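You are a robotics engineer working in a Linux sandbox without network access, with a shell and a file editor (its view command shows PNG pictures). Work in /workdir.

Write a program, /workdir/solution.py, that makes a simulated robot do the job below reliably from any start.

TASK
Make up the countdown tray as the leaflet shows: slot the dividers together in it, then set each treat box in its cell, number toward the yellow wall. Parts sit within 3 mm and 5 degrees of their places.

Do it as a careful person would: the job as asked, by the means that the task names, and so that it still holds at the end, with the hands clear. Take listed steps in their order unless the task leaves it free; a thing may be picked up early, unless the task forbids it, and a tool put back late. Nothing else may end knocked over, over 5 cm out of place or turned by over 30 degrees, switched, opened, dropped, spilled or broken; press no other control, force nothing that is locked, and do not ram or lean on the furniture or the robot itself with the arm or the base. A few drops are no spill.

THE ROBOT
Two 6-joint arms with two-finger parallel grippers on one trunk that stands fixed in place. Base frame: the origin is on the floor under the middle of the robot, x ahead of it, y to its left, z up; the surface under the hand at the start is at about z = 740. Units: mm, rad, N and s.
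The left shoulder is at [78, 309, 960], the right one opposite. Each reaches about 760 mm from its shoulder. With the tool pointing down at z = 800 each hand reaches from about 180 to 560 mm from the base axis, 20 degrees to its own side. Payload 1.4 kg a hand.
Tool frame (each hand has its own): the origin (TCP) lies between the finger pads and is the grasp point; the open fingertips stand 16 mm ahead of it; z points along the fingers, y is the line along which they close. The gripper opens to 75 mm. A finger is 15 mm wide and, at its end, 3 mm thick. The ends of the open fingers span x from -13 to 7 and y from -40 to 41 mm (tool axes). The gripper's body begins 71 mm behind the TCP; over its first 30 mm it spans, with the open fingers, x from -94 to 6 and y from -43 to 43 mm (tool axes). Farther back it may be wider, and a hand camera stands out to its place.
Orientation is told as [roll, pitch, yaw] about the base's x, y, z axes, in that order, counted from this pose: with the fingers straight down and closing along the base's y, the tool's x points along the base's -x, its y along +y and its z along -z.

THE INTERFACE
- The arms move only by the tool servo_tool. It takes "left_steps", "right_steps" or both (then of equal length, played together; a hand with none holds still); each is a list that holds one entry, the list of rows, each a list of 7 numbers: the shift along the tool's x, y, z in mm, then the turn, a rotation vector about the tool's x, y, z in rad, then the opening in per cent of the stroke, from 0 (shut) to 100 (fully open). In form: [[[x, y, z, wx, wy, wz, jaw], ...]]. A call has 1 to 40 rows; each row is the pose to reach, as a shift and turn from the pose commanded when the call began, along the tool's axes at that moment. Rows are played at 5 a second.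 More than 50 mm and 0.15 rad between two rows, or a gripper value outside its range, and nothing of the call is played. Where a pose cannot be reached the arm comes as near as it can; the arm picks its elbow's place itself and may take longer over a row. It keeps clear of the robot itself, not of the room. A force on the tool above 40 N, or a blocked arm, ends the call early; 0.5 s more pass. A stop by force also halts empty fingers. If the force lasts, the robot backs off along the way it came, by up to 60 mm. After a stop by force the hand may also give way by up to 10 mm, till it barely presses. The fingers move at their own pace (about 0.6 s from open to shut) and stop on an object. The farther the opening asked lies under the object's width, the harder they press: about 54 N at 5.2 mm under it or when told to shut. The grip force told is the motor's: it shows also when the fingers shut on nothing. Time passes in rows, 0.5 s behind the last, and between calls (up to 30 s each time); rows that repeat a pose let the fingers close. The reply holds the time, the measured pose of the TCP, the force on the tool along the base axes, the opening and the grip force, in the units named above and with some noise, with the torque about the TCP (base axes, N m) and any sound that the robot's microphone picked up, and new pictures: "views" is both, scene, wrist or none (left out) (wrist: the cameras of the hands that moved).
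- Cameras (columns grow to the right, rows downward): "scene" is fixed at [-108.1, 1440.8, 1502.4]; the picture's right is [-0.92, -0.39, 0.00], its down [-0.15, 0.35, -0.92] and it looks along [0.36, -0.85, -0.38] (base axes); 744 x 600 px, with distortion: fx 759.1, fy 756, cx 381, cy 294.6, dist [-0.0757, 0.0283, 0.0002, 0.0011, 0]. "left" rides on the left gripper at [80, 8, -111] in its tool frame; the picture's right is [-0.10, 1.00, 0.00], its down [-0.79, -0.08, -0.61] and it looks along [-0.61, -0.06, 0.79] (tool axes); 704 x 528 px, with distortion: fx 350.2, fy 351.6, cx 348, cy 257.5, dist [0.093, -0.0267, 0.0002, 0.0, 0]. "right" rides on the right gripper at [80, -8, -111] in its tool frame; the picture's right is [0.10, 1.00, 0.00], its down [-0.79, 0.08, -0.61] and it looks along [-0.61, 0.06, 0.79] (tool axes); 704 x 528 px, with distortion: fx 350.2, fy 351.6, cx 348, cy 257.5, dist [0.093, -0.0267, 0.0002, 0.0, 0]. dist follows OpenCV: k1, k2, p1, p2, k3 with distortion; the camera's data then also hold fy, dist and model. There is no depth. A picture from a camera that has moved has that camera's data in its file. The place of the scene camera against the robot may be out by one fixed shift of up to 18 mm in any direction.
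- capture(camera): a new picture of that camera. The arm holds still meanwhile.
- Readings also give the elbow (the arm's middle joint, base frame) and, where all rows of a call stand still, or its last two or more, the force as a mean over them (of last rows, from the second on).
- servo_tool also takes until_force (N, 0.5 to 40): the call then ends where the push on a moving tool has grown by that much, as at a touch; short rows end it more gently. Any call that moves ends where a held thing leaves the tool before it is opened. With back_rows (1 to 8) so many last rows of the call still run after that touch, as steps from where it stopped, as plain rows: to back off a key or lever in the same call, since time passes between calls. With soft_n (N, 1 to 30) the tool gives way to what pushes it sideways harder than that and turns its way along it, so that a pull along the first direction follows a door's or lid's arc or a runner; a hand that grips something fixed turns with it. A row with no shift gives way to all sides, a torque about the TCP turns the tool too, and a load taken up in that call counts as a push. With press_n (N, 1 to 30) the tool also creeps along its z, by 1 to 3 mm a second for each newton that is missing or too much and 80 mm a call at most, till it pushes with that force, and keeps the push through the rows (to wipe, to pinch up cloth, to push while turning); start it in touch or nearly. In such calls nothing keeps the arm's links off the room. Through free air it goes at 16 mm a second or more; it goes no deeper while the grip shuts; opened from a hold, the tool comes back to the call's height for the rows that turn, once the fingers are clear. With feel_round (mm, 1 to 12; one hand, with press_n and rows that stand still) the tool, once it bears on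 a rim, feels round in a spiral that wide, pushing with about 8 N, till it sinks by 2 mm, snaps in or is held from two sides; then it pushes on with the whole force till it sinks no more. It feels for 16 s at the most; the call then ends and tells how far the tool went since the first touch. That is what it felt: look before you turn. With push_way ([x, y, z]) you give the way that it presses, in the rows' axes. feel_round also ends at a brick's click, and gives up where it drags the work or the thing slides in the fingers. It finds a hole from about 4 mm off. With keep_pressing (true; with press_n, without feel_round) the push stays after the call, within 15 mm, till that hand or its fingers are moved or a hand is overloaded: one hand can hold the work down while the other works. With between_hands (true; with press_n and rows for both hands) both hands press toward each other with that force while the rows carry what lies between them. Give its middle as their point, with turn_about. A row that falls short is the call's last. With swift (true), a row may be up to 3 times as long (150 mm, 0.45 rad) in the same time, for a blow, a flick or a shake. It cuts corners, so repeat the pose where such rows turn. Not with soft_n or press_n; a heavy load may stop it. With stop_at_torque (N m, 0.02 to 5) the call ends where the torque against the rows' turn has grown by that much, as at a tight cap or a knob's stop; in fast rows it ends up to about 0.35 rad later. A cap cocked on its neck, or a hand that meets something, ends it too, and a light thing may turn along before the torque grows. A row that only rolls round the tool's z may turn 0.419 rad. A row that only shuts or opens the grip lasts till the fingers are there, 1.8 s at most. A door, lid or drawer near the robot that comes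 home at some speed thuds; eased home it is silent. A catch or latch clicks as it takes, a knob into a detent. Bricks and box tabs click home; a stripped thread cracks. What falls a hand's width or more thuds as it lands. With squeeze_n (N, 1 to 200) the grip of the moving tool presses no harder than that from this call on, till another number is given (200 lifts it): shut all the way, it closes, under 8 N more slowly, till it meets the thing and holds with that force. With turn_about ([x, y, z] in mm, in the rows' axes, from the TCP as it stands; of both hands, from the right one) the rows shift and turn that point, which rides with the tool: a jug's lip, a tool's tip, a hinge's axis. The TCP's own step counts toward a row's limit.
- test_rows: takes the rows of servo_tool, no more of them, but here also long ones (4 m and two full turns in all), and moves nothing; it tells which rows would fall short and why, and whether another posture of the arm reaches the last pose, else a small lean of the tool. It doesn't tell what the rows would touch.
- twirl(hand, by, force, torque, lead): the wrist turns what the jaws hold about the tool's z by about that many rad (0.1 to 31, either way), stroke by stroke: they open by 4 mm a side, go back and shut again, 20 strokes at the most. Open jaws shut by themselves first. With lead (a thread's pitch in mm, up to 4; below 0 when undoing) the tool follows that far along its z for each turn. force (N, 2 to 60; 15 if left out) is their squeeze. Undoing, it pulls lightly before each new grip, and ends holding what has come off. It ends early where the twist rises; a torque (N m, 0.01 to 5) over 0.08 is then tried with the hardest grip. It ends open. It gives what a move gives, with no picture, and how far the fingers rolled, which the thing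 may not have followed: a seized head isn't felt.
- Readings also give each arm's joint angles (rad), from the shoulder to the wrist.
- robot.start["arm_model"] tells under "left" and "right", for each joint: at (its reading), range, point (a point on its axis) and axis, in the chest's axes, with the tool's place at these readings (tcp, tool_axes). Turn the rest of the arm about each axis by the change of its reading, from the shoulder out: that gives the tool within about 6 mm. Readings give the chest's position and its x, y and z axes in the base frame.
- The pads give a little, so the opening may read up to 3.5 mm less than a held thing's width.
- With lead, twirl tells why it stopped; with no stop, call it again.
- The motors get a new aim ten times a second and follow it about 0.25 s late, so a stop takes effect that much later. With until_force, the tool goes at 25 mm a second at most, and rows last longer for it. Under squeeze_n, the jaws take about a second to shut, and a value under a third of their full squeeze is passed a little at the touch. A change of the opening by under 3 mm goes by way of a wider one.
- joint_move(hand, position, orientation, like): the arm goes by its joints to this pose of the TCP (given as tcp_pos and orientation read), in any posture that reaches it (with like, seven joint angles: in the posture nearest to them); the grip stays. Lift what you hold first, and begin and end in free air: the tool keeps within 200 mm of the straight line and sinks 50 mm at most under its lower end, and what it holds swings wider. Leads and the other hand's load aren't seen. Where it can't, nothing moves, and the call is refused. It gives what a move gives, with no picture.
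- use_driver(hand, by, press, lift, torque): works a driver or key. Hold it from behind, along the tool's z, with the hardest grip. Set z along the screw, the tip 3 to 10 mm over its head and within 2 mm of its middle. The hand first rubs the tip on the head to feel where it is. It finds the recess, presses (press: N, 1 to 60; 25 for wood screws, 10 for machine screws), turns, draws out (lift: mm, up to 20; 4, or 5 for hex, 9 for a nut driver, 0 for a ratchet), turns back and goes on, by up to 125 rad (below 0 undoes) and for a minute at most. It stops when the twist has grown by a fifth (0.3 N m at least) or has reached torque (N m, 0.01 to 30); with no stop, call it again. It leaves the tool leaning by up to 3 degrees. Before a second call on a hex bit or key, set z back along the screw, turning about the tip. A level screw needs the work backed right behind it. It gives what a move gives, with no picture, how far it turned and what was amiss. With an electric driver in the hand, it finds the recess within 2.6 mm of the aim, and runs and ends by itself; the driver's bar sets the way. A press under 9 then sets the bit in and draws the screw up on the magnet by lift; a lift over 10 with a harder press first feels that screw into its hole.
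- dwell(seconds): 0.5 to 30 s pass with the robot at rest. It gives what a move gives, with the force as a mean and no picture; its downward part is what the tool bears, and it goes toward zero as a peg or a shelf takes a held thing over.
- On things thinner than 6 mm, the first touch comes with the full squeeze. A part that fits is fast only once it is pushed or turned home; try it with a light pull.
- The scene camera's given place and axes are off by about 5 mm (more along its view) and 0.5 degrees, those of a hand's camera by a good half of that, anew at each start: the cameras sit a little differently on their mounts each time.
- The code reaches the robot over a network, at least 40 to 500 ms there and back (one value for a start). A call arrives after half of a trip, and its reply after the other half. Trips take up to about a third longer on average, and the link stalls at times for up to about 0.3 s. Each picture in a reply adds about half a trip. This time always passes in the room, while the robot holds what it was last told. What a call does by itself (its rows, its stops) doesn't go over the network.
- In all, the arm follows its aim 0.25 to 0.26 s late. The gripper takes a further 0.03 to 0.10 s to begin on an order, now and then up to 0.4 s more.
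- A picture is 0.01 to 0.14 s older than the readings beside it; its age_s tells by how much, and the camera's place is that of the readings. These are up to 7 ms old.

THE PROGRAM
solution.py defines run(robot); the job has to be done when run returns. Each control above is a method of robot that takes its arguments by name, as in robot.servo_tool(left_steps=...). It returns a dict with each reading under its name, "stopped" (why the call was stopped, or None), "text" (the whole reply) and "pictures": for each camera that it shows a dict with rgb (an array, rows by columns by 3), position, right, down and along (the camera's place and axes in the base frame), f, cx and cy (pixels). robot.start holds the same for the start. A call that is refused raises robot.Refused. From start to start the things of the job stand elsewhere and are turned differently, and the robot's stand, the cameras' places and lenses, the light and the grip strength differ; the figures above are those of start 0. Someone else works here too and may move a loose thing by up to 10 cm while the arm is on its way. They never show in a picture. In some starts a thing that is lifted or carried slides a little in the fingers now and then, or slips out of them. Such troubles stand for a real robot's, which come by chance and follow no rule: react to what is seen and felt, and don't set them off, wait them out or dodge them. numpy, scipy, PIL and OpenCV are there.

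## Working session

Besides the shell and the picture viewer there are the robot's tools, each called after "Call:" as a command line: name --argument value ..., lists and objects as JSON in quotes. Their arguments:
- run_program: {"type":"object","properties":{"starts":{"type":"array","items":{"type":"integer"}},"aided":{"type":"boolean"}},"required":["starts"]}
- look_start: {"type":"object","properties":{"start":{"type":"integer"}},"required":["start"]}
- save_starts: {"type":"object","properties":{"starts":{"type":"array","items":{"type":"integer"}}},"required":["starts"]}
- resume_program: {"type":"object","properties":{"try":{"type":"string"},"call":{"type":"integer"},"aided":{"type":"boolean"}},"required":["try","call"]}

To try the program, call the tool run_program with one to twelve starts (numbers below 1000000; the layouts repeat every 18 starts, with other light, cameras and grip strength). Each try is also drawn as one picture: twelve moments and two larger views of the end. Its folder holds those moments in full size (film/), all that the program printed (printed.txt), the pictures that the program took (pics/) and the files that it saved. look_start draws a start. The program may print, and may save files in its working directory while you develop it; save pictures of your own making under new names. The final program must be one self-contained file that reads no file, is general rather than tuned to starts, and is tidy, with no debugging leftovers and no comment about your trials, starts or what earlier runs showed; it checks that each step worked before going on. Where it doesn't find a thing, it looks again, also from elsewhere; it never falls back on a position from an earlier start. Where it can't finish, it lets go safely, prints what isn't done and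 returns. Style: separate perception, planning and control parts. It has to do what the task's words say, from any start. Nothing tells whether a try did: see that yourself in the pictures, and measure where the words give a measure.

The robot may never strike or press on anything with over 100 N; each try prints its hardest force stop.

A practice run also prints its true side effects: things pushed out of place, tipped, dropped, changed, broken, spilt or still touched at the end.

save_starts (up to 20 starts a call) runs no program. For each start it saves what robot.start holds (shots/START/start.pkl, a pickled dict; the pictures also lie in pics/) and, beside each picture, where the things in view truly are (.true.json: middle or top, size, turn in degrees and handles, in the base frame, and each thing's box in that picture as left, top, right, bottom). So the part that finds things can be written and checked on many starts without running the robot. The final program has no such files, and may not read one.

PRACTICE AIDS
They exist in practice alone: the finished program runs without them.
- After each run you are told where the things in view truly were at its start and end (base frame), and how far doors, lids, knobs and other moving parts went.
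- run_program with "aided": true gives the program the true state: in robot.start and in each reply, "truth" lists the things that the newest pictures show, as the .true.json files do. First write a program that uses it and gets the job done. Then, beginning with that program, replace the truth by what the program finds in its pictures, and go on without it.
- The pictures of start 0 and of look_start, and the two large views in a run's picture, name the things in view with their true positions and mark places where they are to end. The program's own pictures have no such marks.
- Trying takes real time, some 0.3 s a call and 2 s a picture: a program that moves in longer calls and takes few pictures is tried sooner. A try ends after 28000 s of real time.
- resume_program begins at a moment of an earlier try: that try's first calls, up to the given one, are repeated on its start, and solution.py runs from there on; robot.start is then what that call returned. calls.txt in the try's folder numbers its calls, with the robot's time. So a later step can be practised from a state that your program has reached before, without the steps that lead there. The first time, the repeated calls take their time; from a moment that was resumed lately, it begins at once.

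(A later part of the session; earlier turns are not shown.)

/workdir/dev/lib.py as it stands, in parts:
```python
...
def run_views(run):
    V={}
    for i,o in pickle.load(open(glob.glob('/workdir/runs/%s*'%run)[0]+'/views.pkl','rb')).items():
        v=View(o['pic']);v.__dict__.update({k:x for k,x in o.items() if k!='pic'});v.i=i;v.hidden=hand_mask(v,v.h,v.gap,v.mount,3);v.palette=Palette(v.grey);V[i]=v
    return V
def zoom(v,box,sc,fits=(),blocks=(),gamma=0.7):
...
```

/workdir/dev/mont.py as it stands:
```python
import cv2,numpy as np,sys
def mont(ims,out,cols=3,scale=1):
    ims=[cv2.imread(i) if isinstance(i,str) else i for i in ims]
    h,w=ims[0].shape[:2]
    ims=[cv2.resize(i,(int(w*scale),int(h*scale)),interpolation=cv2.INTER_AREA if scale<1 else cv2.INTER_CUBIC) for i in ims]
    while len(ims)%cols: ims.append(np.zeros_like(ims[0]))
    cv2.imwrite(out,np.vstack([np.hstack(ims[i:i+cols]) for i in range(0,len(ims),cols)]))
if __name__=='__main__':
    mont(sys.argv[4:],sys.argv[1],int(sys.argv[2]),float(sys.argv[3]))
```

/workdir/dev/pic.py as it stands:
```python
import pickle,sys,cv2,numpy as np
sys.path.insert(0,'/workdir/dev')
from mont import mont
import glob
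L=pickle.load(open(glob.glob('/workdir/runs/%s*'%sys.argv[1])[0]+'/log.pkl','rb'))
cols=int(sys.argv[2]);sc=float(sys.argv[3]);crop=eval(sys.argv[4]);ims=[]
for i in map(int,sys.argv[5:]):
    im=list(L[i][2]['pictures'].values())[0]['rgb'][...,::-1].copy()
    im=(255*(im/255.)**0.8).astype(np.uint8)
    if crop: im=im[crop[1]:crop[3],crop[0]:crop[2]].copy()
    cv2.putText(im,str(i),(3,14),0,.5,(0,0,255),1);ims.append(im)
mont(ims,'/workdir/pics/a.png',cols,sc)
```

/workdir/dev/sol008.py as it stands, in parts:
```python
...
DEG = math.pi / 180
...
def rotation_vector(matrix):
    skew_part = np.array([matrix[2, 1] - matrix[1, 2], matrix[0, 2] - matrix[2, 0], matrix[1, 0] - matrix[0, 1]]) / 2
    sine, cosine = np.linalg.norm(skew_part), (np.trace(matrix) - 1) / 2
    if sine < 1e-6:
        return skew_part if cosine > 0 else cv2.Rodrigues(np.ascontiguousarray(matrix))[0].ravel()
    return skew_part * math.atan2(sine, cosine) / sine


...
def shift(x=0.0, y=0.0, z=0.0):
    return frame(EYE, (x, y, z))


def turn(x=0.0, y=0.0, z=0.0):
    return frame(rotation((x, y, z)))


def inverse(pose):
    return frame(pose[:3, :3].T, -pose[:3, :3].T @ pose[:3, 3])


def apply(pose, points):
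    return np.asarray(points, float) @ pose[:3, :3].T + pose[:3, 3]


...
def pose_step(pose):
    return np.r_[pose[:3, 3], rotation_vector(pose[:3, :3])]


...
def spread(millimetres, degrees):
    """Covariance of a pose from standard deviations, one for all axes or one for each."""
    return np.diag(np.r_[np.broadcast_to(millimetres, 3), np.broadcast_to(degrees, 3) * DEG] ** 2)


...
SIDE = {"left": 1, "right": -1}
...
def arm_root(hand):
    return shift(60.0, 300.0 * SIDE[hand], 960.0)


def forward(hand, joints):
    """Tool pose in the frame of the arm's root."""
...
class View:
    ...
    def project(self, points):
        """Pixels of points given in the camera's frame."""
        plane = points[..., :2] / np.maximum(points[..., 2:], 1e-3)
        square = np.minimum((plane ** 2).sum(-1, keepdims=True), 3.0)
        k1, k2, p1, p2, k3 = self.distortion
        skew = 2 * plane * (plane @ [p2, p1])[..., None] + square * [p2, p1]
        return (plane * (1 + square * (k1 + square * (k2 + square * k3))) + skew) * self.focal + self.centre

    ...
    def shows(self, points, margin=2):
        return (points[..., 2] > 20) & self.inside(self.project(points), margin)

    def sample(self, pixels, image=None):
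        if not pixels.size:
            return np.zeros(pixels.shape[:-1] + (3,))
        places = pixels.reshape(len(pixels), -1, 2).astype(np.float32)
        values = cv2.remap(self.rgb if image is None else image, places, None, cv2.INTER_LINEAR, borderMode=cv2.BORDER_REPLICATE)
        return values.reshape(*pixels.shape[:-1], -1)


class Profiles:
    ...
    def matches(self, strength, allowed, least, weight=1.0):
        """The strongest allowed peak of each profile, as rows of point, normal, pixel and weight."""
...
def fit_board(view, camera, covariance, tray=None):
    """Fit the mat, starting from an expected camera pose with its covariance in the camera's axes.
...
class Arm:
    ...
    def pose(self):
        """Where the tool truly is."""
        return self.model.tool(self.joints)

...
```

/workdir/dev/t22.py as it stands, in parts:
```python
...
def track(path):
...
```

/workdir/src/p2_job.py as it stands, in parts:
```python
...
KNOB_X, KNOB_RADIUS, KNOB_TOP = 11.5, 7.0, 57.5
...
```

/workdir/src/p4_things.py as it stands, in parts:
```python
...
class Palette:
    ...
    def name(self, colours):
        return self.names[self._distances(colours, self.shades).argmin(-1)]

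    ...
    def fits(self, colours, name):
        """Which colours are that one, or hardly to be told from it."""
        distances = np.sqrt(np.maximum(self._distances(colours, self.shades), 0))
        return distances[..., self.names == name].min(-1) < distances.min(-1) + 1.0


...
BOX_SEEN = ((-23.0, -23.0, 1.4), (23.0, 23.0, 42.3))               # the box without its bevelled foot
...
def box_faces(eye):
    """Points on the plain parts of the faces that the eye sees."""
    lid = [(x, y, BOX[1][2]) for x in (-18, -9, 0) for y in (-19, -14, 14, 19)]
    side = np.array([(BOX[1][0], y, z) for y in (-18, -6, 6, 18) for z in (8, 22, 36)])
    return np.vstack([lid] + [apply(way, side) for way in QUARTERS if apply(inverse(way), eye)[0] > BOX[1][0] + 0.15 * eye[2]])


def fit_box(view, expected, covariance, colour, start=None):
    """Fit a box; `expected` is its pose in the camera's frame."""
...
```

```bash
cd /workdir; python dev/pic.py 008_start48 3 0.68 None 119 124 127 135 140 143; cp pics/a.png pics/b.png; python - <<'E'
exec(open('/workdir/dev/t22.py').read().split("if __name__")[0])
O=track('/workdir/runs/008_start48')
for o in O:
    if o['i'] in (120,121,122,136,137,138):
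        print(o['i'],len(o['Q']),o['t'],o['r']['right_finger_gap'],o['r']['right_finger_force'])
        if o['i'] in (122,138):
            for q in [o['c0']]+list(o['Q'][:12]): print('    ',(arm_root('right')@forward('right',q))[:3,3],q)
            print(o['r']['text'])
E
grep -n -i -B1 -A3 "orange" runs/008_start48/*.txt | grep -v printed | head -20; ls runs/008_start48
```

```text
120 13 268.8 31.6 0.0
121 1 269.9 13.2 53.0
122 31 272.4 0.0 40.5
     [ 563.23 -379.49  807.04] [-0.14  1.01  1.01  0.9   1.75  0.57]
     [ 565.79 -379.45  844.09] [-0.14  0.99  0.88  1.03  1.75  0.57]
     [ 563.7  -378.74  881.41] [-0.14  0.98  0.76  1.17  1.75  0.56]
     [ 563.7  -378.74  881.41] [-0.14  0.98  0.76  1.17  1.75  0.56]
     [ 553.71 -363.75  881.28] [-0.12  0.89  0.92  1.09  1.73  0.48]
     [ 543.69 -348.78  881.16] [-0.09  0.82  1.04  1.02  1.7   0.4 ]
     [ 533.66 -333.83  881.07] [-0.06  0.77  1.15  0.97  1.68  0.32]
     [ 523.62 -318.9   880.99] [-0.03  0.72  1.23  0.93  1.65  0.24]
     [ 513.57 -303.99  880.94] [-0.    0.67  1.31  0.9   1.63  0.16]
     [ 503.52 -289.1   880.91] [0.03 0.63 1.37 0.87 1.6  0.08]
     [ 493.47 -274.23  880.9 ] [0.06 0.59 1.43 0.85 1.58 0.01]
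     [ 483.43 -259.39  880.91] [ 0.1   0.56  1.48  0.83  1.56 -0.06]
     [ 473.41 -244.56  880.94] [ 0.13  0.53  1.53  0.82  1.54 -0.14]
t: 272.4
left_tcp_pos: [210.7, 430.1, 1028.9]
left_orientation: [0.007, -0.072, 0.699]
left_ft_force: [0.0, -0.3, 0.3]
left_wrist_torque: [-0.01, 0.03, 0.0]
left_finger_gap: 32.2
left_finger_force: 0.0
left_joint angles: [-0.705, -0.157, 0.0, 1.765, 1.463, 1.578, -0.005]
left_elbow: [44.0, 285.9, 1220.9]
right_tcp_pos: [529.9, -325.5, 881.0]
right_orientation: [-0.017, -0.272, -0.335]
right_ft_force: [-8.5, 0.6, -2.6]
right_wrist_torque: [0.01, -0.08, 0.04]
right_finger_gap: 0.0
right_finger_force: 40.5
right_joint angles: [-0.047, 0.749, 0.0, 1.176, 0.958, 1.663, 0.278]
right_elbow: [259.0, -309.0, 1153.0]
right joints allow a turn about the tool's z of: [1.745, -2.443]
chest position: [-0.0, -0.0, 960.0]
chest axes: [[1.0, 0.0, 0.0], [0.0, 1.0, 0.0], [0.0, 0.0, 1.0]]
stopped in row 9 (right hand): the held thing left the tool; the commanded pose is now the measured one
136 14 292.2 32.0 0.1
137 1 293.3 13.3 53.0
138 30 295.6 0.0 41.8
     [ 553.67 -355.57  806.86] [-0.1   0.98  1.05  0.94  1.79  0.8 ]
     [ 555.72 -355.89  842.84] [-0.1   0.96  0.95  1.06  1.79  0.8 ]
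     [ 553.72 -355.79  879.13] [-0.1   0.94  0.84  1.19  1.79  0.8 ]
     [ 553.72 -355.79  879.13] [-0.1   0.94  0.84  1.19  1.79  0.8 ]
     [ 543.78 -341.14  879.01] [-0.07  0.86  0.98  1.11  1.77  0.72]
     [ 533.81 -326.49  878.91] [-0.05  0.8   1.1   1.04  1.75  0.63]
     [ 523.82 -311.86  878.83] [-0.02  0.74  1.19  0.99  1.73  0.55]
     [ 513.83 -297.23  878.76] [0.01 0.7  1.27 0.95 1.71 0.47]
     [ 503.82 -282.62  878.72] [0.05 0.65 1.35 0.91 1.69 0.39]
     [ 493.81 -268.03  878.7 ] [0.08 0.61 1.41 0.88 1.67 0.31]
     [ 483.81 -253.45  878.69] [0.11 0.58 1.47 0.85 1.64 0.24]
     [ 473.8  -238.88  878.71] [0.15 0.55 1.52 0.83 1.62 0.16]
     [ 463.8  -224.33  878.75] [0.19 0.52 1.56 0.81 1.6  0.09]
t: 295.6
left_tcp_pos: [210.6, 430.2, 1028.9]
left_orientation: [0.007, -0.072, 0.701]
left_ft_force: [-0.4, 0.2, -0.5]
left_wrist_torque: [0.03, -0.01, -0.01]
left_finger_gap: 32.2
left_finger_force: 0.1
left_joint angles: [-0.705, -0.157, 0.0, 1.765, 1.463, 1.578, -0.005]
left_elbow: [44.0, 285.9, 1220.9]
right_tcp_pos: [530.1, -319.0, 876.1]
right_orientation: [-0.023, -0.272, -0.637]
right_ft_force: [-4.0, -0.6, -1.1]
right_wrist_torque: [-0.03, -0.04, 0.03]
right_finger_gap: 0.0
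right_finger_force: 41.8
right_joint angles: [-0.031, 0.773, 0.0, 1.152, 1.004, 1.744, 0.59]
right_elbow: [263.9, -306.0, 1149.0]
right joints allow a turn about the tool's z of: [1.396, -2.793]
chest position: [-0.0, -0.0, 960.0]
chest axes: [[1.0, 0.0, 0.0], [0.0, 1.0, 0.0], [0.0, 0.0, 1.0]]
stopped in row 8 (right hand): the held thing left the tool; the commanded pose is now the measured one
--
--
calls.txt
film
film.png
log.pkl
pics
printed.txt
solution.py
views.pkl
```

View /workdir/pics/b.png

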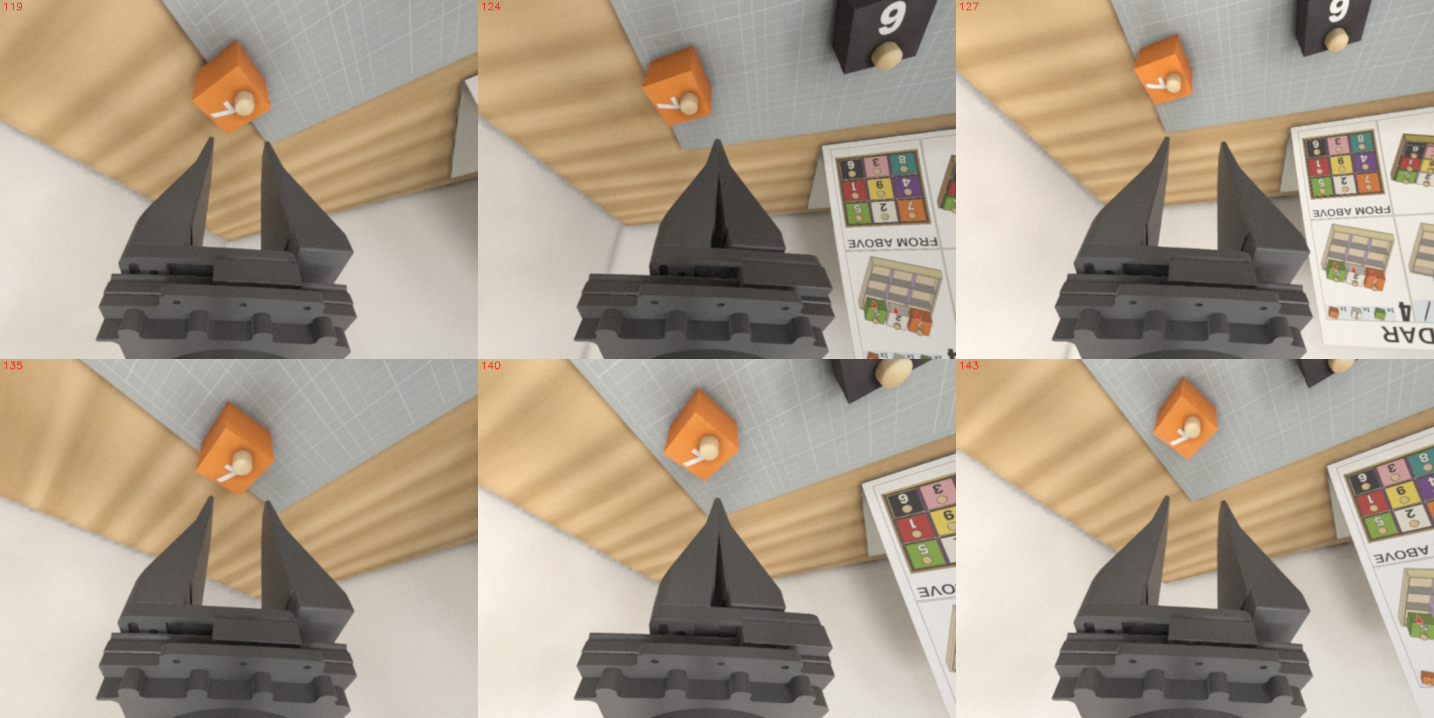

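```bash
cd /workdir; cat > dev/t23.py <<'E'
exec(open('/workdir/dev/lib.py').read())
V=run_views('008_start39');ims=[]
e=V[226].fits[0]['expected'];last=V[245].fits[0]['pose']
print(pose_step(inverse(e)@last)*[1,1,1,57,57,57], 'knob', apply(inverse(e)@last,(KNOB_X,0,50))-(KNOB_X,0,50), 'tool axes in box', (inverse(e)@inverse(V[226].mount))[:3,:3])
for i in (222,226,245):
    v=V[i]
    ims.append(zoom(v,(200,0,480,260),2,[],[(v.fits[0]['expected'] if i<240 else last,BOX_SEEN,(255,255,0))],1))
mont(ims,'/workdir/pics/a.png',3,.9)
for s in (39,41,43,48,51):
    V=run_views('008_start%d'%s);prev=None
    for i,v in V.items():
        if v.fits and v.fits[0]['caller']=='recheck_box':
            o=v.fits[0]
            if prev!='recheck_box':
                f=fit_box(v,o['expected'],o['cov'],o['colour']);T=v.mount@o['expected'];k=apply(T,(KNOB_X,0,50));d=v.mount@f.pose@inverse(T)
                print(s,i,o['colour'],'sup %.2f shown %.2f'%(f.support,f.shown),'tool-axes: knob shift',apply(d,k)-k,'turn',rotation_vector(d[:3,:3])/DEG,'knob',k.round(1),'gap',v.gap)
        prev=v.fits[0]['caller'] if v.fits else None
E
python dev/t23.py
```

```text
[ 5.12 -4.25 -1.39 -1.61 -5.56  1.38] knob [ 0.18 -2.6  -0.53] tool axes in box [[-0.43  0.87  0.26]
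 [ 0.73  0.5  -0.47]
 [-0.53 -0.01 -0.85]]
39 144 green sup 1.02 shown 0.93 tool-axes: knob shift [ 0.09 -0.01 -2.51] turn [ 1.26 -1.08 -0.06] knob [ 6.   0.  12.3] gap 13.3
39 156 white sup 1.30 shown 0.95 tool-axes: knob shift [-0.25 -0.03  0.42] turn [-0.24  0.36  0.79] knob [ 6.5 -0.  11.8] gap 13.0
39 168 orange sup 1.27 shown 0.97 tool-axes: knob shift [-0.27  0.18 -0.34] turn [ 0.39 -0.35 -0.6 ] knob [ 7.4  0.  14.5] gap 13.0
39 179 red sup 0.99 shown 0.91 tool-axes: knob shift [ 1.04 -0.26 -0.13] turn [-0.33 -0.5   0.33] knob [ 1.5  0.  12.7] gap 13.0
39 191 yellow sup 1.30 shown 0.93 tool-axes: knob shift [ 0.51  0.16 -0.63] turn [-0.21 -0.23 -0.7 ] knob [ 4.9 -0.  12.2] gap 13.0
39 203 purple sup 1.47 shown 0.90 tool-axes: knob shift [-0.2  -0.09  0.45] turn [0.12 0.09 0.02] knob [ 2.4  0.  12. ] gap 13.3
39 214 black sup 0.78 shown 0.95 tool-axes: knob shift [-0.29 -0.16  0.21] turn [ 0.28 -1.11  0.06] knob [ 4.7  0.  12.6] gap 12.7
39 226 pink sup 0.29 shown 0.92 tool-axes: knob shift [-1.48  1.28  0.82] turn [-0.85  0.92 -1.56] knob [ 7.2 -0.  14. ] gap 13.0
41 118 green sup 1.34 shown 0.95 tool-axes: knob shift [ 0.01 -0.13  0.49] turn [-0.   -0.07  0.8 ] knob [ 4.9 -0.  11.6] gap 13.2
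41 129 white sup 0.19 shown 0.93 tool-axes: knob shift [-0.51  0.44 -1.17] turn [-0.22  0.26 -1.32] knob [ 5.3 -0.  14.6] gap 13.0
41 140 orange sup 0.85 shown 0.99 tool-axes: knob shift [-0.44  0.48 -1.94] turn [-0.15 -1.27  2.03] knob [ 8.9 -0.  17. ] gap 13.0
41 158 red sup 1.33 shown 0.91 tool-axes: knob shift [-1.01  0.   -0.47] turn [-0.59 -0.23  1.03] knob [ 1.4 -0.  15.7] gap 13.2
41 169 yellow sup 0.99 shown 0.92 tool-axes: knob shift [ 0.56  0.31 -0.8 ] turn [ 0.83  0.19 -0.28] knob [ 3.4 -0.  12.2] gap 13.2
41 190 purple sup 1.01 shown 0.90 tool-axes: knob shift [ 0.28  0.23 -1.58] turn [ 0.11 -0.64  1.38] knob [ 1.3 -0.  13.8] gap 13.0
41 211 black sup 1.02 shown 0.90 tool-axes: knob shift [ 0.24  0.27 -1.39] turn [ 0.16 -0.56 -0.45] knob [ 2.2 -0.  10.9] gap 13.2
41 222 pink sup 1.26 shown 0.97 tool-axes: knob shift [-0.25  0.    0.7 ] turn [-0.04 -1.04 -0.11] knob [ 5.7 -0.  13. ] gap 13.2
41 243 teal sup 1.10 shown 0.89 tool-axes: knob shift [ 0.05  0.26 -1.28] turn [ 0.64 -0.82  0.56] knob [ 0.1 -0.  12. ] gap 13.0
43 116 green sup 1.36 shown 0.95 tool-axes: knob shift [ 0.68 -0.07  0.03] turn [ 0.28 -0.82  0.94] knob [ 4.5 -0.  12.2] gap 12.9
43 135 white sup 1.35 shown 0.92 tool-axes: knob shift [-0.32 -0.06 -0.73] turn [-0.52 -0.25 -1.18] knob [ 3.7 -0.  13.8] gap 12.9
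43 156 orange sup 1.32 shown 0.95 tool-axes: knob shift [0.06 0.02 0.24] turn [ 0.89 -0.25  0.76] knob [ 6.4 -0.  14. ] gap 13.1
43 177 red sup 0.94 shown 0.92 tool-axes: knob shift [-0.19  0.37 -0.88] turn [-0.22 -0.66 -0.49] knob [ 5.6 -0.  12.4] gap 13.1
43 196 yellow sup 1.07 shown 0.92 tool-axes: knob shift [ 0.24  0.08 -1.04] turn [-0.27 -0.62 -0.45] knob [ 4.2 -0.  14.8] gap 12.9
48 100 green sup 1.21 shown 0.98 tool-axes: knob shift [-0.69 -0.15 -0.1 ] turn [-0.6  -0.93 -2.13] knob [ 4.2 -0.  14.2] gap 13.2
48 111 white sup 0.99 shown 0.97 tool-axes: knob shift [-0.6   0.3  -0.57] turn [ 0.79 -0.03  0.02] knob [ 7.3 -0.  14.5] gap 13.1
51 106 green sup 1.33 shown 0.97 tool-axes: knob shift [ 0.03 -0.01  0.19] turn [ 0.34 -0.31  0.06] knob [ 6.  0. 12.] gap 13.3
51 118 white sup 1.26 shown 0.91 tool-axes: knob shift [0.07 0.14 0.49] turn [-1.13 -0.1   0.19] knob [ 3.2 -0.  13.1] gap 13.0
51 130 orange sup 1.27 shown 0.98 tool-axes: knob shift [-0.52  0.27 -0.13] turn [ 0.    0.53 -0.43] knob [ 4.3  0.  15. ] gap 13.0
51 142 red sup 0.89 shown 0.95 tool-axes: knob shift [ 1.39 -0.53 -0.77] turn [-0.35 -1.05 -0.53] knob [ 7.6  0.  13.7] gap 12.7
51 156 yellow sup 1.28 shown 0.89 tool-axes: knob shift [ 0.06 -0.13 -0.16] turn [0.2  0.02 0.32] knob [ 4.  -0.  12.5] gap 13.3
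51 168 purple sup 1.24 shown 0.98 tool-axes: knob shift [-0.88 -0.1   0.77] turn [ 0.92  0.02 -0.88] knob [ 5.7  0.  12.9] gap 13.3
51 179 black sup 1.00 shown 0.91 tool-axes: knob shift [-0.07 -0.15  0.1 ] turn [-0.16 -0.04 -0.02] knob [ 3.6  0.  12.6] gap 13.3
51 199 pink sup 1.12 shown 0.88 tool-axes: knob shift [ 0.68  0.39 -1.9 ] turn [ 0.21 -0.86  0.02] knob [ 1.2 -0.  12.3] gap 13.0
51 232 teal sup 1.11 shown 0.88 tool-axes: knob shift [ 0.16  0.18 -1.43] turn [-0.21 -0.56  0.  ] knob [ 1.4 -0.  11.9] gap 13.0
```

View /workdir/pics/a.png

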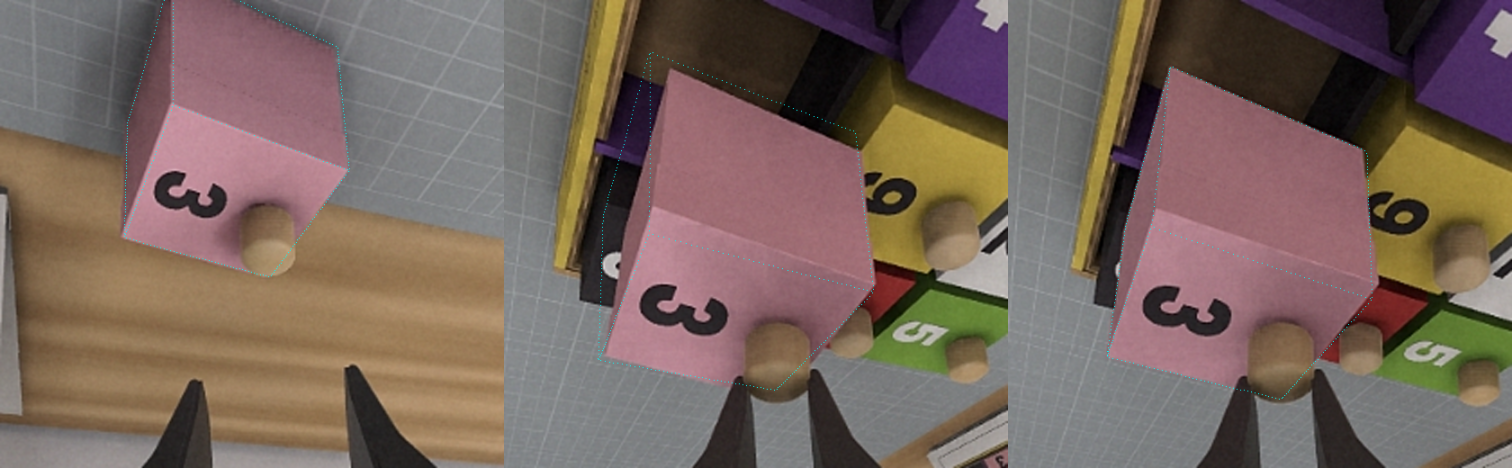

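```bash
cd /workdir; cat > dev/t23.py <<'E'
exec(open('/workdir/dev/lib.py').read())
import time
ims=[]
for s,i in ((39,226),(41,129),(41,140),(39,214),(39,144)):
    V=run_views('008_start%d'%s);v=V[i];o=V[i].fits[0];T=v.mount@o['expected'];k=apply(T,(KNOB_X,0,50));down=-T[:3,2]
    R=[];t0=time.time()
    for a in (-18,-12,-6,0,6,12,18):
        for d in (0,3,6):
            T2=shift(*(k+d*down))@turn(y=a*DEG)@shift(*-k)@T
            f=fit_box(v,inverse(v.mount)@T2,spread(2.5,(4,4,4)),o['colour']);D=v.mount@f.pose@inverse(T)
            R.append((f.support,a,d,f.inliers,len(f.errors),apply(D,k)-k,rotation_vector(D[:3,:3])/DEG,f))
    R.sort(key=lambda r:-r[0]);print(s,i,'down',down,time.time()-t0)
    for r in R[:5]: print('   %.2f'%r[0],*r[1:-1])
    f=R[0][-1];ims.append(zoom(v,(200,0,480,260),2,[f],[(f.pose,BOX_SEEN,(255,255,0))],1))
mont(ims,'/workdir/pics/a.png',3,.9)
E
python dev/t23.py
```

```text
39 226 down [0.53 0.01 0.85] 0.5905234813690186
   1.22 -12 0 105 119 [0.46 0.28 0.95] [-2.79 -9.52  0.39]
   1.22 -6 0 105 119 [0.46 0.27 0.87] [-2.81 -9.44  0.41]
   1.22 -6 3 105 119 [0.44 0.26 0.95] [-2.81 -9.43  0.41]
   1.21 -12 3 104 119 [0.45 0.27 1.03] [-2.78 -9.51  0.38]
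   1.21 -12 6 104 119 [0.44 0.27 1.09] [-2.78 -9.51  0.37]
41 129 down [ 0.41 -0.01  0.91] 0.4503359794616699
   0.23 0 3 20 22 [ 0.13  0.18 -1.18] [-0.69  1.31 -0.8 ]
   0.22 6 0 19 20 [ 0.29  0.48 -1.03] [ 0.03  2.06 -1.36]
   0.21 0 0 18 18 [ 0.12  0.16 -1.27] [-0.98  1.21 -0.79]
   0.20 6 3 17 19 [0.58 0.73 0.6 ] [-0.52  5.29 -1.88]
   0.19 -6 0 16 16 [-0.21  0.63 -0.45] [ 0.75 -5.46 -0.71]
41 140 down [0.65 0.01 0.76] 0.5396912097930908
   0.86 6 3 79 86 [-0.97 -0.03 -1.31] [-1.38  0.45  2.34]
   0.86 0 0 78 99 [-0.4   0.25 -2.14] [-1.07 -1.38  2.  ]
   0.84 -6 0 76 96 [-0.42  0.22 -2.05] [-1.16 -1.44  1.99]
   0.83 -6 3 76 95 [-0.68 -0.13 -1.02] [-1.53 -0.85  2.32]
   0.80 0 3 74 95 [-0.68 -0.11 -1.13] [-1.46 -0.71  2.36]
39 214 down [0.53 0.   0.85] 0.5318536758422852
   0.76 0 6 66 82 [-0.38 -0.17  0.62] [ 0.51 -0.96  0.24]
   0.75 0 0 65 77 [-0.31 -0.16  0.29] [ 0.4  -1.11  0.13]
   0.74 0 3 64 78 [-0.35 -0.15  0.47] [ 0.55 -1.04  0.22]
   0.62 6 3 54 66 [-1.44 -0.29  2.12] [-0.07  2.2   0.21]
   0.62 6 6 54 66 [-1.41 -0.29  2.13] [-0.16  2.04  0.19]
39 144 down [0.41 0.   0.91] 0.5186045169830322
   1.02 0 0 88 98 [ 0.14  0.01 -2.68] [ 1.44 -1.16 -0.01]
   0.97 0 3 83 98 [ 0.    0.14 -1.96] [ 2.   -1.08  0.17]
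   0.94 0 6 81 96 [-0.05  0.18 -1.65] [ 2.14 -1.03  0.19]
   0.78 6 0 67 78 [-1.44  0.55 -0.98] [ 2.74  2.15 -0.25]
   0.76 6 3 65 78 [-1.56  0.61 -0.73] [ 2.73  2.42 -0.31]
```

View /workdir/pics/a.png

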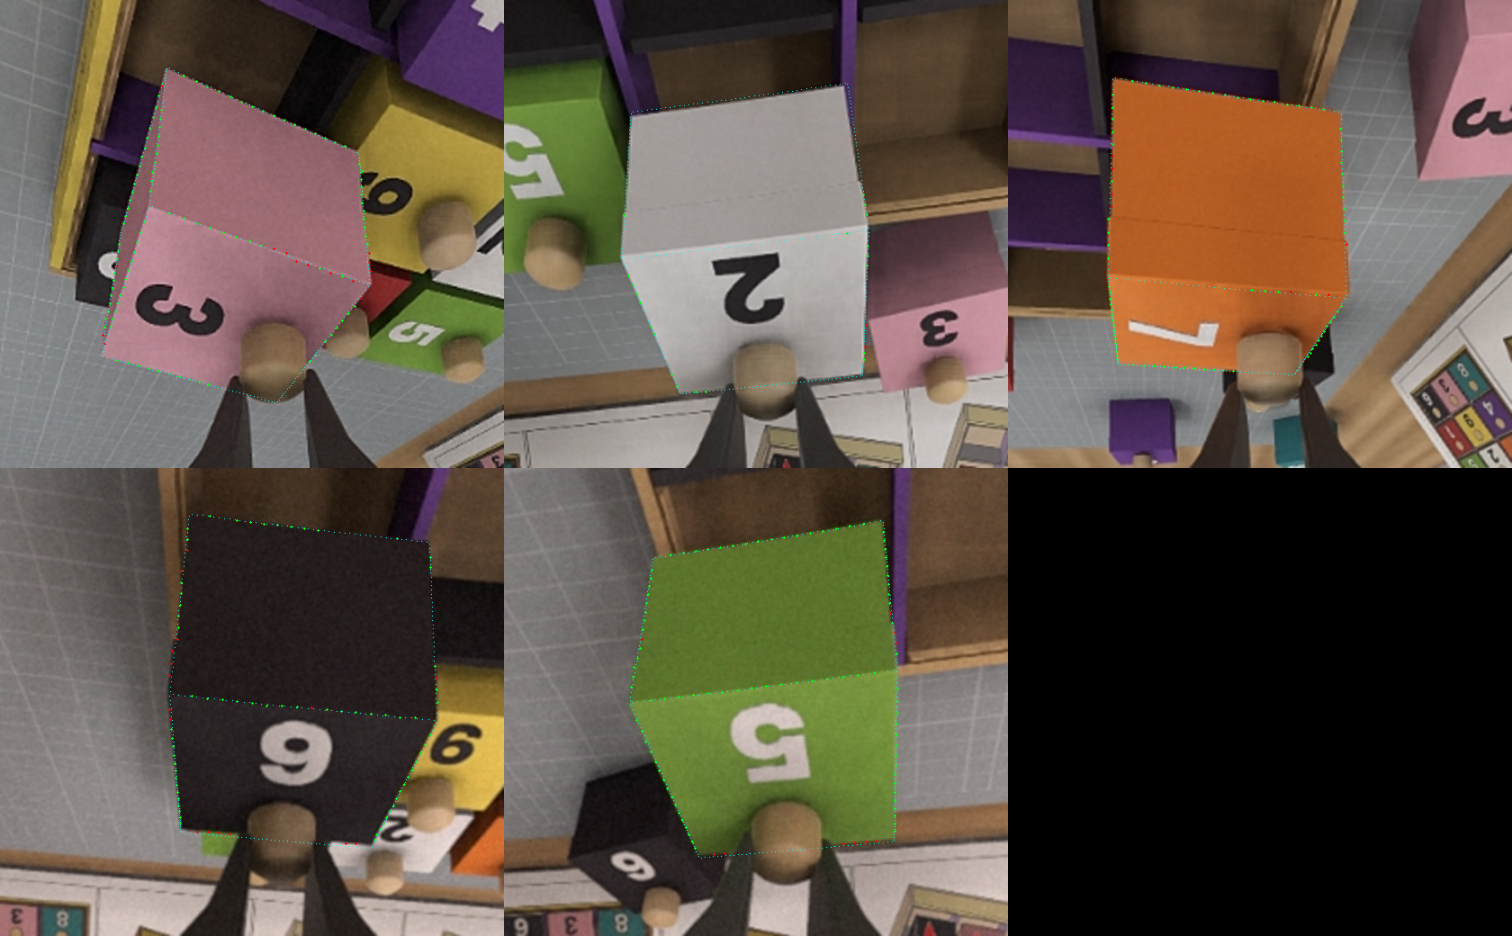

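```bash
cd /workdir; cat > dev/t23.py <<'E'
exec(open('/workdir/dev/t22.py').read().split("if __name__")[0])
for s in (39,41,43,48,51):
    V=run_views('008_start%d'%s)
    for h in SIDE:
        G=np.array([v.grey for v in V.values() if v.h==h]);print(s,h,'grey sum',np.percentile(G.sum(1),[0,10,50,90,100]).round(),'red share',np.percentile(100*G[:,0]/G.sum(1),[0,10,50,90,100]).round(1),'level',np.percentile([v.level for v in V.values() if v.h==h],[0,10,50,90,100]).round())
    O=track('/workdir/runs/008_start%d'%s)
    for h in SIDE:
        E=np.array([(a['q']-a['Q'][-1]) for a,b in zip(O,O[1:]) if a['h']==h and len(b['Q'])==1 and a['r'][h+'_finger_gap']>18 and len(a['Q'])>5])*1e3
        X=np.array([(o['q']-o['Q'][-1]) for o in O if o['h']==h and len(o['Q'])>=10 and abs(o['Q'][-9,1]-o['Q'][-1,1]-.016)<1e-4])*1e3
        if len(E): print('    ',h,'glide to grip',len(E),E.mean(0),E.std(0))
        if len(X): print('    ',h,'exact',len(X),X.mean(0),X.std(0))
V=run_views('008_start41');print([(i,v.grey.round()) for i,v in V.items() if 115<i<145])
E
python dev/t23.py; grep -h "at knob" runs/008_*/printed.txt | awk -F'[][]' '{print $2}' | awk '{printf "(%s %s %s) ",$1,$2,$3}'
```

```text
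39 left grey sum [292. 345. 400. 431. 441.] red share [32.5 32.7 32.8 32.9 33. ] level [336. 365. 414. 468. 499.]
39 right grey sum [372. 404. 456. 510. 565.] red share [34.1 34.2 34.2 34.3 34.8] level [369. 396. 458. 522. 603.]
     left glide to grip 6 [ 0.56 -2.26  1.28 -1.35  1.32  2.17] [1.05 0.9  2.16 2.04 2.22 2.  ]
     left exact 29 [-0.14 -0.61  5.19 -0.8  -0.03 -0.36] [1.53 3.56 6.52 4.86 1.7  1.93]
     right glide to grip 7 [ 1.02 -2.35  2.87 -0.89  0.57  1.27] [1.12 3.81 5.55 3.53 2.14 2.47]
     right exact 12 [ 0.26  1.7  -0.51  2.05 -0.41  0.49] [1.77 3.59 4.83 3.99 1.42 2.08]
41 left grey sum [330. 348. 386. 433. 482.] red share [32.7 32.8 33.  33.1 33.8] level [313. 345. 415. 460. 477.]
41 right grey sum [393. 459. 496. 527. 553.] red share [32.8 32.9 32.9 33.2 33.2] level [477. 480. 514. 549. 584.]
     left glide to grip 13 [ 0.33 -2.77  3.9  -2.33  0.28  0.19] [1.22 2.31 3.09 3.3  2.5  1.5 ]
     left exact 30 [ 0.03  0.06  2.09 -0.12 -0.35  0.24] [1.22 3.   6.44 4.33 1.72 1.37]
     right glide to grip 4 [ 0.33 -2.14  0.79  0.45  0.16 -0.79] [0.65 3.02 4.11 3.36 2.1  0.56]
43 left grey sum [408. 450. 488. 537. 577.] red share [32.9 32.9 33.  33.1 33.4] level [411. 449. 495. 554. 643.]
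43 right grey sum [428. 482. 542. 556. 557.] red share [32.3 32.4 32.4 32.5 32.6] level [508. 515. 560. 612. 612.]
     left glide to grip 12 [ 0.64 -1.87  1.64 -1.55  1.34  0.53] [0.59 4.97 4.1  2.42 2.04 2.23]
     left exact 29 [ 0.01 -0.05  0.59  0.92 -0.32  0.34] [1.28 3.45 6.96 4.72 1.7  1.78]
     right glide to grip 3 [ 0.61 -1.43 -2.8   3.7  -0.81  1.55] [0.88 2.52 6.6  7.13 0.85 1.32]
48 left grey sum [367. 443. 509. 559. 595.] red share [32.8 32.8 32.8 32.9 33. ] level [460. 471. 521. 559. 581.]
48 right grey sum [429. 452. 476. 500. 502.] red share [33.4 33.5 33.6 33.6 33.7] level [441. 476. 500. 527. 576.]
     left glide to grip 6 [ 1.02 -2.79  2.55 -1.17  1.55  1.35] [1.08 2.45 3.86 3.3  1.4  1.68]
     left exact 26 [ 0.    1.58 -0.27  1.66  0.09  0.67] [1.37 2.12 5.86 5.3  1.75 1.89]
     right glide to grip 2 [-0.08 -2.18 -1.28  2.01 -1.48  0.1 ] [1.08 1.32 6.64 6.19 1.44 1.08]
51 left grey sum [420. 442. 486. 540. 554.] red share [35.2 35.3 35.5 35.6 35.7] level [397. 427. 483. 549. 637.]
51 right grey sum [416. 474. 543. 596. 610.] red share [36.2 36.2 36.2 36.3 36.4] level [462. 518. 565. 589. 619.]
     left glide to grip 9 [-0.57 -3.64  3.96 -1.83 -0.09 -1.18] [0.6  1.89 2.34 3.   1.34 1.58]
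     left exact 25 [-0.06 -0.32  1.62  0.73  0.09  0.52] [1.14 1.97 3.71 2.78 1.88 1.34]
     right glide to grip 6 [ 1.88 -2.6  -0.26  1.42  2.3   0.87] [1.64 2.29 5.17 4.46 1.08 2.88]
     right exact 4 [ 0.58  3.94 -3.59  6.99  1.29  0.18] [0.93 2.22 4.57 4.05 2.12 0.75]
[(118, array([109., 111., 111.], dtype=float32)), (123, array([120., 121., 122.], dtype=float32)), (125, array([128., 131., 131.], dtype=float32)), (129, array([156., 153., 152.], dtype=float32)), (134, array([137., 137., 137.], dtype=float32)), (136, array([120., 121., 122.], dtype=float32)), (140, array([137., 139., 141.], dtype=float32)), (143, array([127., 129., 130.], dtype=float32))]
(-1.77 1.12 -0.37) (-1.33 -1.6 0.36) (-2.2 1.12 -2.34) (-0.1 -0.75 -1.15) (-0.8 0.87 -0.25) (0.39 -0.13 -0.34) (0.51 0.45 -0.48) (-2.06 -2.23 -1.83) (-0.27 -0.74 -1.43) (0.24 -2.14 0.54) (-1.05 1.61 -2.77) (-4.12 -3.57 -4.5) (1.3 -1.61 -4.05) (-0.61 1.48 -0.58) (-0.59 1.26 -0.93) (0.06 -2.12 -2.29) (-1.02 1.35 -0.74) (-0.86 0.45 0.65) (-1. 1.13 -0.46) (1.44 1.7 0.57) (-0.15 -0.73 -0.47) (1.08 -0.32 -0.33) (0.59 -2.53 -0.) (-3.54 0.64 -2.53) (0.49 1.15 -1.87) (-2.46 0.67 -0.88) (-2.08 -1.78 -2.17) (-0.91 1.72 -1.07) (-1.42 0.66 -0.48) (-0.33 0.44 1.34) (-1.44 -0.07 -3.13) (0.01 0.82 -1.19) (-2.07 1.15 -2.4) (0.11 2.28 -2.51) (0.3 0.35 -0.45) (-0.85 0.83 0.14) (-0.43 -0.82 -1.41) (-0.08 1.82 -2.01) (-2.46 0.79 -1.55) (0.22 -0.58 -0.64) (-1.03 1.59 -0.35) (-0.76 -0.7 -0.96) (-2.22 -2.25 -0.98) (-1.23 0.55 -0.78) (-1.36 1.72 -2.59) (-1.34 -0.35 -0.45) 
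```

```bash
cd /workdir; cat dev/t19.py; cat > dev/t23.py <<'E'
exec(open('/workdir/dev/lib.py').read())
for s in (39,41,51):
    V=run_views('008_start%d'%s);R=[]
    for i,v in V.items():
        f=fit_board(v,v.camera,spread(.5,.1),v.tray);m=f.matches[np.abs(f.errors)<.8]
        g=m[(np.abs(m[:,0]-35)<149)&(np.abs(m[:,1]+50)<399)&(m[:,2]==0)]
        if len(g)<30: print(i,'few',len(g));continue
        c=np.median(v.sample(g[:,5:7]+3*g[:,3:5]),axis=0);R.append((i,c.sum()/v.grey.sum(),len(g),c.sum()/v.level))
    R=np.array(R);print(s,np.percentile(R[:,1],[0,5,25,50,75,95,100]),R[np.argsort(R[:,1])[:4]].ravel(),np.percentile(R[:,3],[0,5,25,50,75,95,100]))
E
python dev/t23.py
```

```text
exec(open('/workdir/dev/lib.py').read())
import time
V=load_views();st={};t0=time.time();bad=[]
for v in V[::int(sys.argv[1])]:
    for n in BOX_STEPS:
        f=find_box(v,n)
        if n not in v.boxes: continue
        P,tilt=v.boxes[n];c=apply(inverse(v.camera)@P,corners(*BOX));d=np.linalg.norm(P[:3,3]-v.camera[:3,3]);vis=v.shows(c).mean()
        if f is None:
            if vis==1 and d<650: print('MISS',v.tag,n,round(d),tilt);bad.append((v,n))
            continue
        e=(f.place-P)[:3,3];ey=wrap(heading(f.place)-heading(P))/DEG
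        if np.linalg.norm(e[:2])>8 or abs(ey)>8: print('WRONG',v.tag,n,round(d),e,round(ey),tilt,'shown %.2f sup %.2f col %.2f knob %.2f lead %.2f'%(f.shown,f.support,f.colour,f.knob,f.knob_lead));bad.append((v,n))
        elif not tilt: st.setdefault(n,[]).append(np.r_[d,e,ey,f.support,f.knob,f.knob_lead])
        else: st.setdefault('tilted',[]).append(np.r_[d,e*0,lean(f.place)/DEG-tilt,f.support])
for n,a in st.items(): a=np.array(a);print(n,len(a),a.mean(0),a.std(0))
print(time.time()-t0)
ims=[]
for v,n in bad[:24]:
    c=v.project(apply(inverse(v.camera)@v.boxes[n][0],(0,0,25)));ims.append(cv2.warpAffine(bgr(v),np.array([[2.,0,120-2*c[0]],[0,2,120-2*c[1]]]),(240,240)))
if ims: mont(ims,'pics/a.png',6,1)
272 few 0
39 [0.59 0.93 0.95 0.97 0.99 1.   1.12] [  23.      0.59  149.      0.65   20.      0.79  254.      0.81   71.      0.91  403.      0.93  285.      0.92 1303.      0.88] [0.65 0.81 0.89 0.93 0.98 1.06 1.11]
41 [0.84 0.91 0.95 0.97 0.98 1.05 1.17] [154.     0.84 675.     0.8  230.     0.87  52.     0.84 129.     0.9  466.     0.91 136.     0.91 359.     0.77] [0.69 0.78 0.87 0.92 1.   1.08 1.15]
126 few 27
137 few 0
150 few 11
152 few 0
51 [0.86 0.91 0.95 0.96 0.98 1.   1.04] [179.     0.86 757.     0.89 184.     0.87 767.     0.9  111.     0.87 437.     0.88 195.     0.93 948.     0.96] [0.72 0.86 0.91 0.96 0.99 1.06 1.11]
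```

```bash
cd /workdir; cat > dev/t23.py <<'E'
exec(open('/workdir/dev/lib.py').read())
for s in (39,41,43,48,51):
  V=run_views('008_start%d'%s)
  for i,v in V.items():
    if v.fits and v.fits[0]['colour']=='white':
        o=v.fits[0];P=box_faces(inverse(o['pose'])[:3,3]);q=apply(o['pose'],P);ok=v.shows(q);c=v.sample(v.project(q[ok]));top=P[ok][:,2]>40
        f=fit_box(v,o['expected'],o['cov'],'white',o['pose'])
        print(s,i,o['caller'],'grey',v.grey.round(),'top',np.median(c[top]/v.grey,0),'side',np.median(c[~top]/v.grey,0),np.unique(v.palette.name(c),return_counts=True),'%.2f %.2f'%(f.support,f.colour))
E
python dev/t23.py
```

```text
39 152 refit_box grey [126. 128. 130.] top [1.66 1.6  1.56] side [1.29 1.21 1.15] (array(['grey', 'white'], dtype='<U6'), array([ 5, 31])) 1.39 1.00
39 156 recheck_box grey [140. 142. 145.] top [1.35 1.29 1.27] side [1.22 1.14 1.09] (array(['white'], dtype='<U6'), array([36])) 1.30 1.00
39 161 place_box grey [136. 139. 142.] top [1.44 1.38 1.35] side [0.51 0.31 0.63] (array(['black', 'purple', 'white'], dtype='<U6'), array([ 7,  7, 20])) 0.83 0.59
41 125 refit_box grey [128. 131. 131.] top [1.55 1.52 1.5 ] side [1.24 1.14 1.08] (array(['white'], dtype='<U6'), array([24])) 0.87 1.00
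41 129 recheck_box grey [156. 153. 152.] top [1.16 1.16 1.16] side [1.02 1.   0.99] (array(['grey'], dtype='<U6'), array([24])) 0.17 0.12
41 134 place_box grey [137. 137. 137.] top [1.5  1.47 1.46] side [0.31 0.28 0.3 ] (array(['black', 'grey', 'white'], dtype='<U6'), array([ 8,  4, 12])) 0.69 0.58
43 123 refit_box grey [177. 181. 178.] top [1.29 1.23 1.2 ] side [0.9  0.85 0.81] (array(['grey', 'white', 'wood'], dtype='<U6'), array([ 2, 30,  4])) 1.30 0.89
43 131 refit_box grey [159. 162. 160.] top [1.53 1.49 1.48] side [1.31 1.21 1.15] (array(['white'], dtype='<U6'), array([24])) 1.14 1.00
43 135 recheck_box grey [170. 173. 170.] top [1.44 1.39 1.39] side [1.34 1.27 1.25] (array(['white'], dtype='<U6'), array([24])) 1.35 1.00
43 140 place_box grey [150. 153. 150.] top [1.59 1.55 1.54] side [0.34 0.31 0.32] (array(['black', 'grey', 'white'], dtype='<U6'), array([ 7,  2, 15])) 0.70 0.67
48 107 refit_box grey [152. 159. 153.] top [1.54 1.48 1.47] side [1.18 1.07 1.02] (array(['white'], dtype='<U6'), array([20])) 1.19 1.00
48 111 recheck_box grey [159. 165. 160.] top [1.14 1.08 1.06] side [1.12 1.06 1.03] (array(['grey', 'white'], dtype='<U6'), array([ 6, 18])) 0.99 1.00
48 116 place_box grey [154. 160. 156.] top [1.31 1.25 1.22] side [0.6  0.57 0.56] (array(['black', 'white'], dtype='<U6'), array([ 4, 16])) 0.79 0.80
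51 114 refit_box grey [196. 184. 174.] top [1.3  1.29 1.28] side [0.83 0.74 0.65] (array(['grey', 'white'], dtype='<U6'), array([ 2, 34])) 1.40 1.00
51 118 recheck_box grey [165. 155. 145.] top [1.53 1.49 1.48] side [1.45 1.4  1.39] (array(['white'], dtype='<U6'), array([36])) 1.26 1.00
51 123 place_box grey [160. 150. 140.] top [1.59 1.6  1.61] side [0.55 0.4  0.66] (array(['black', 'grey', 'purple', 'white'], dtype='<U6'), array([ 5,  7,  8, 16])) 0.71 0.53
```

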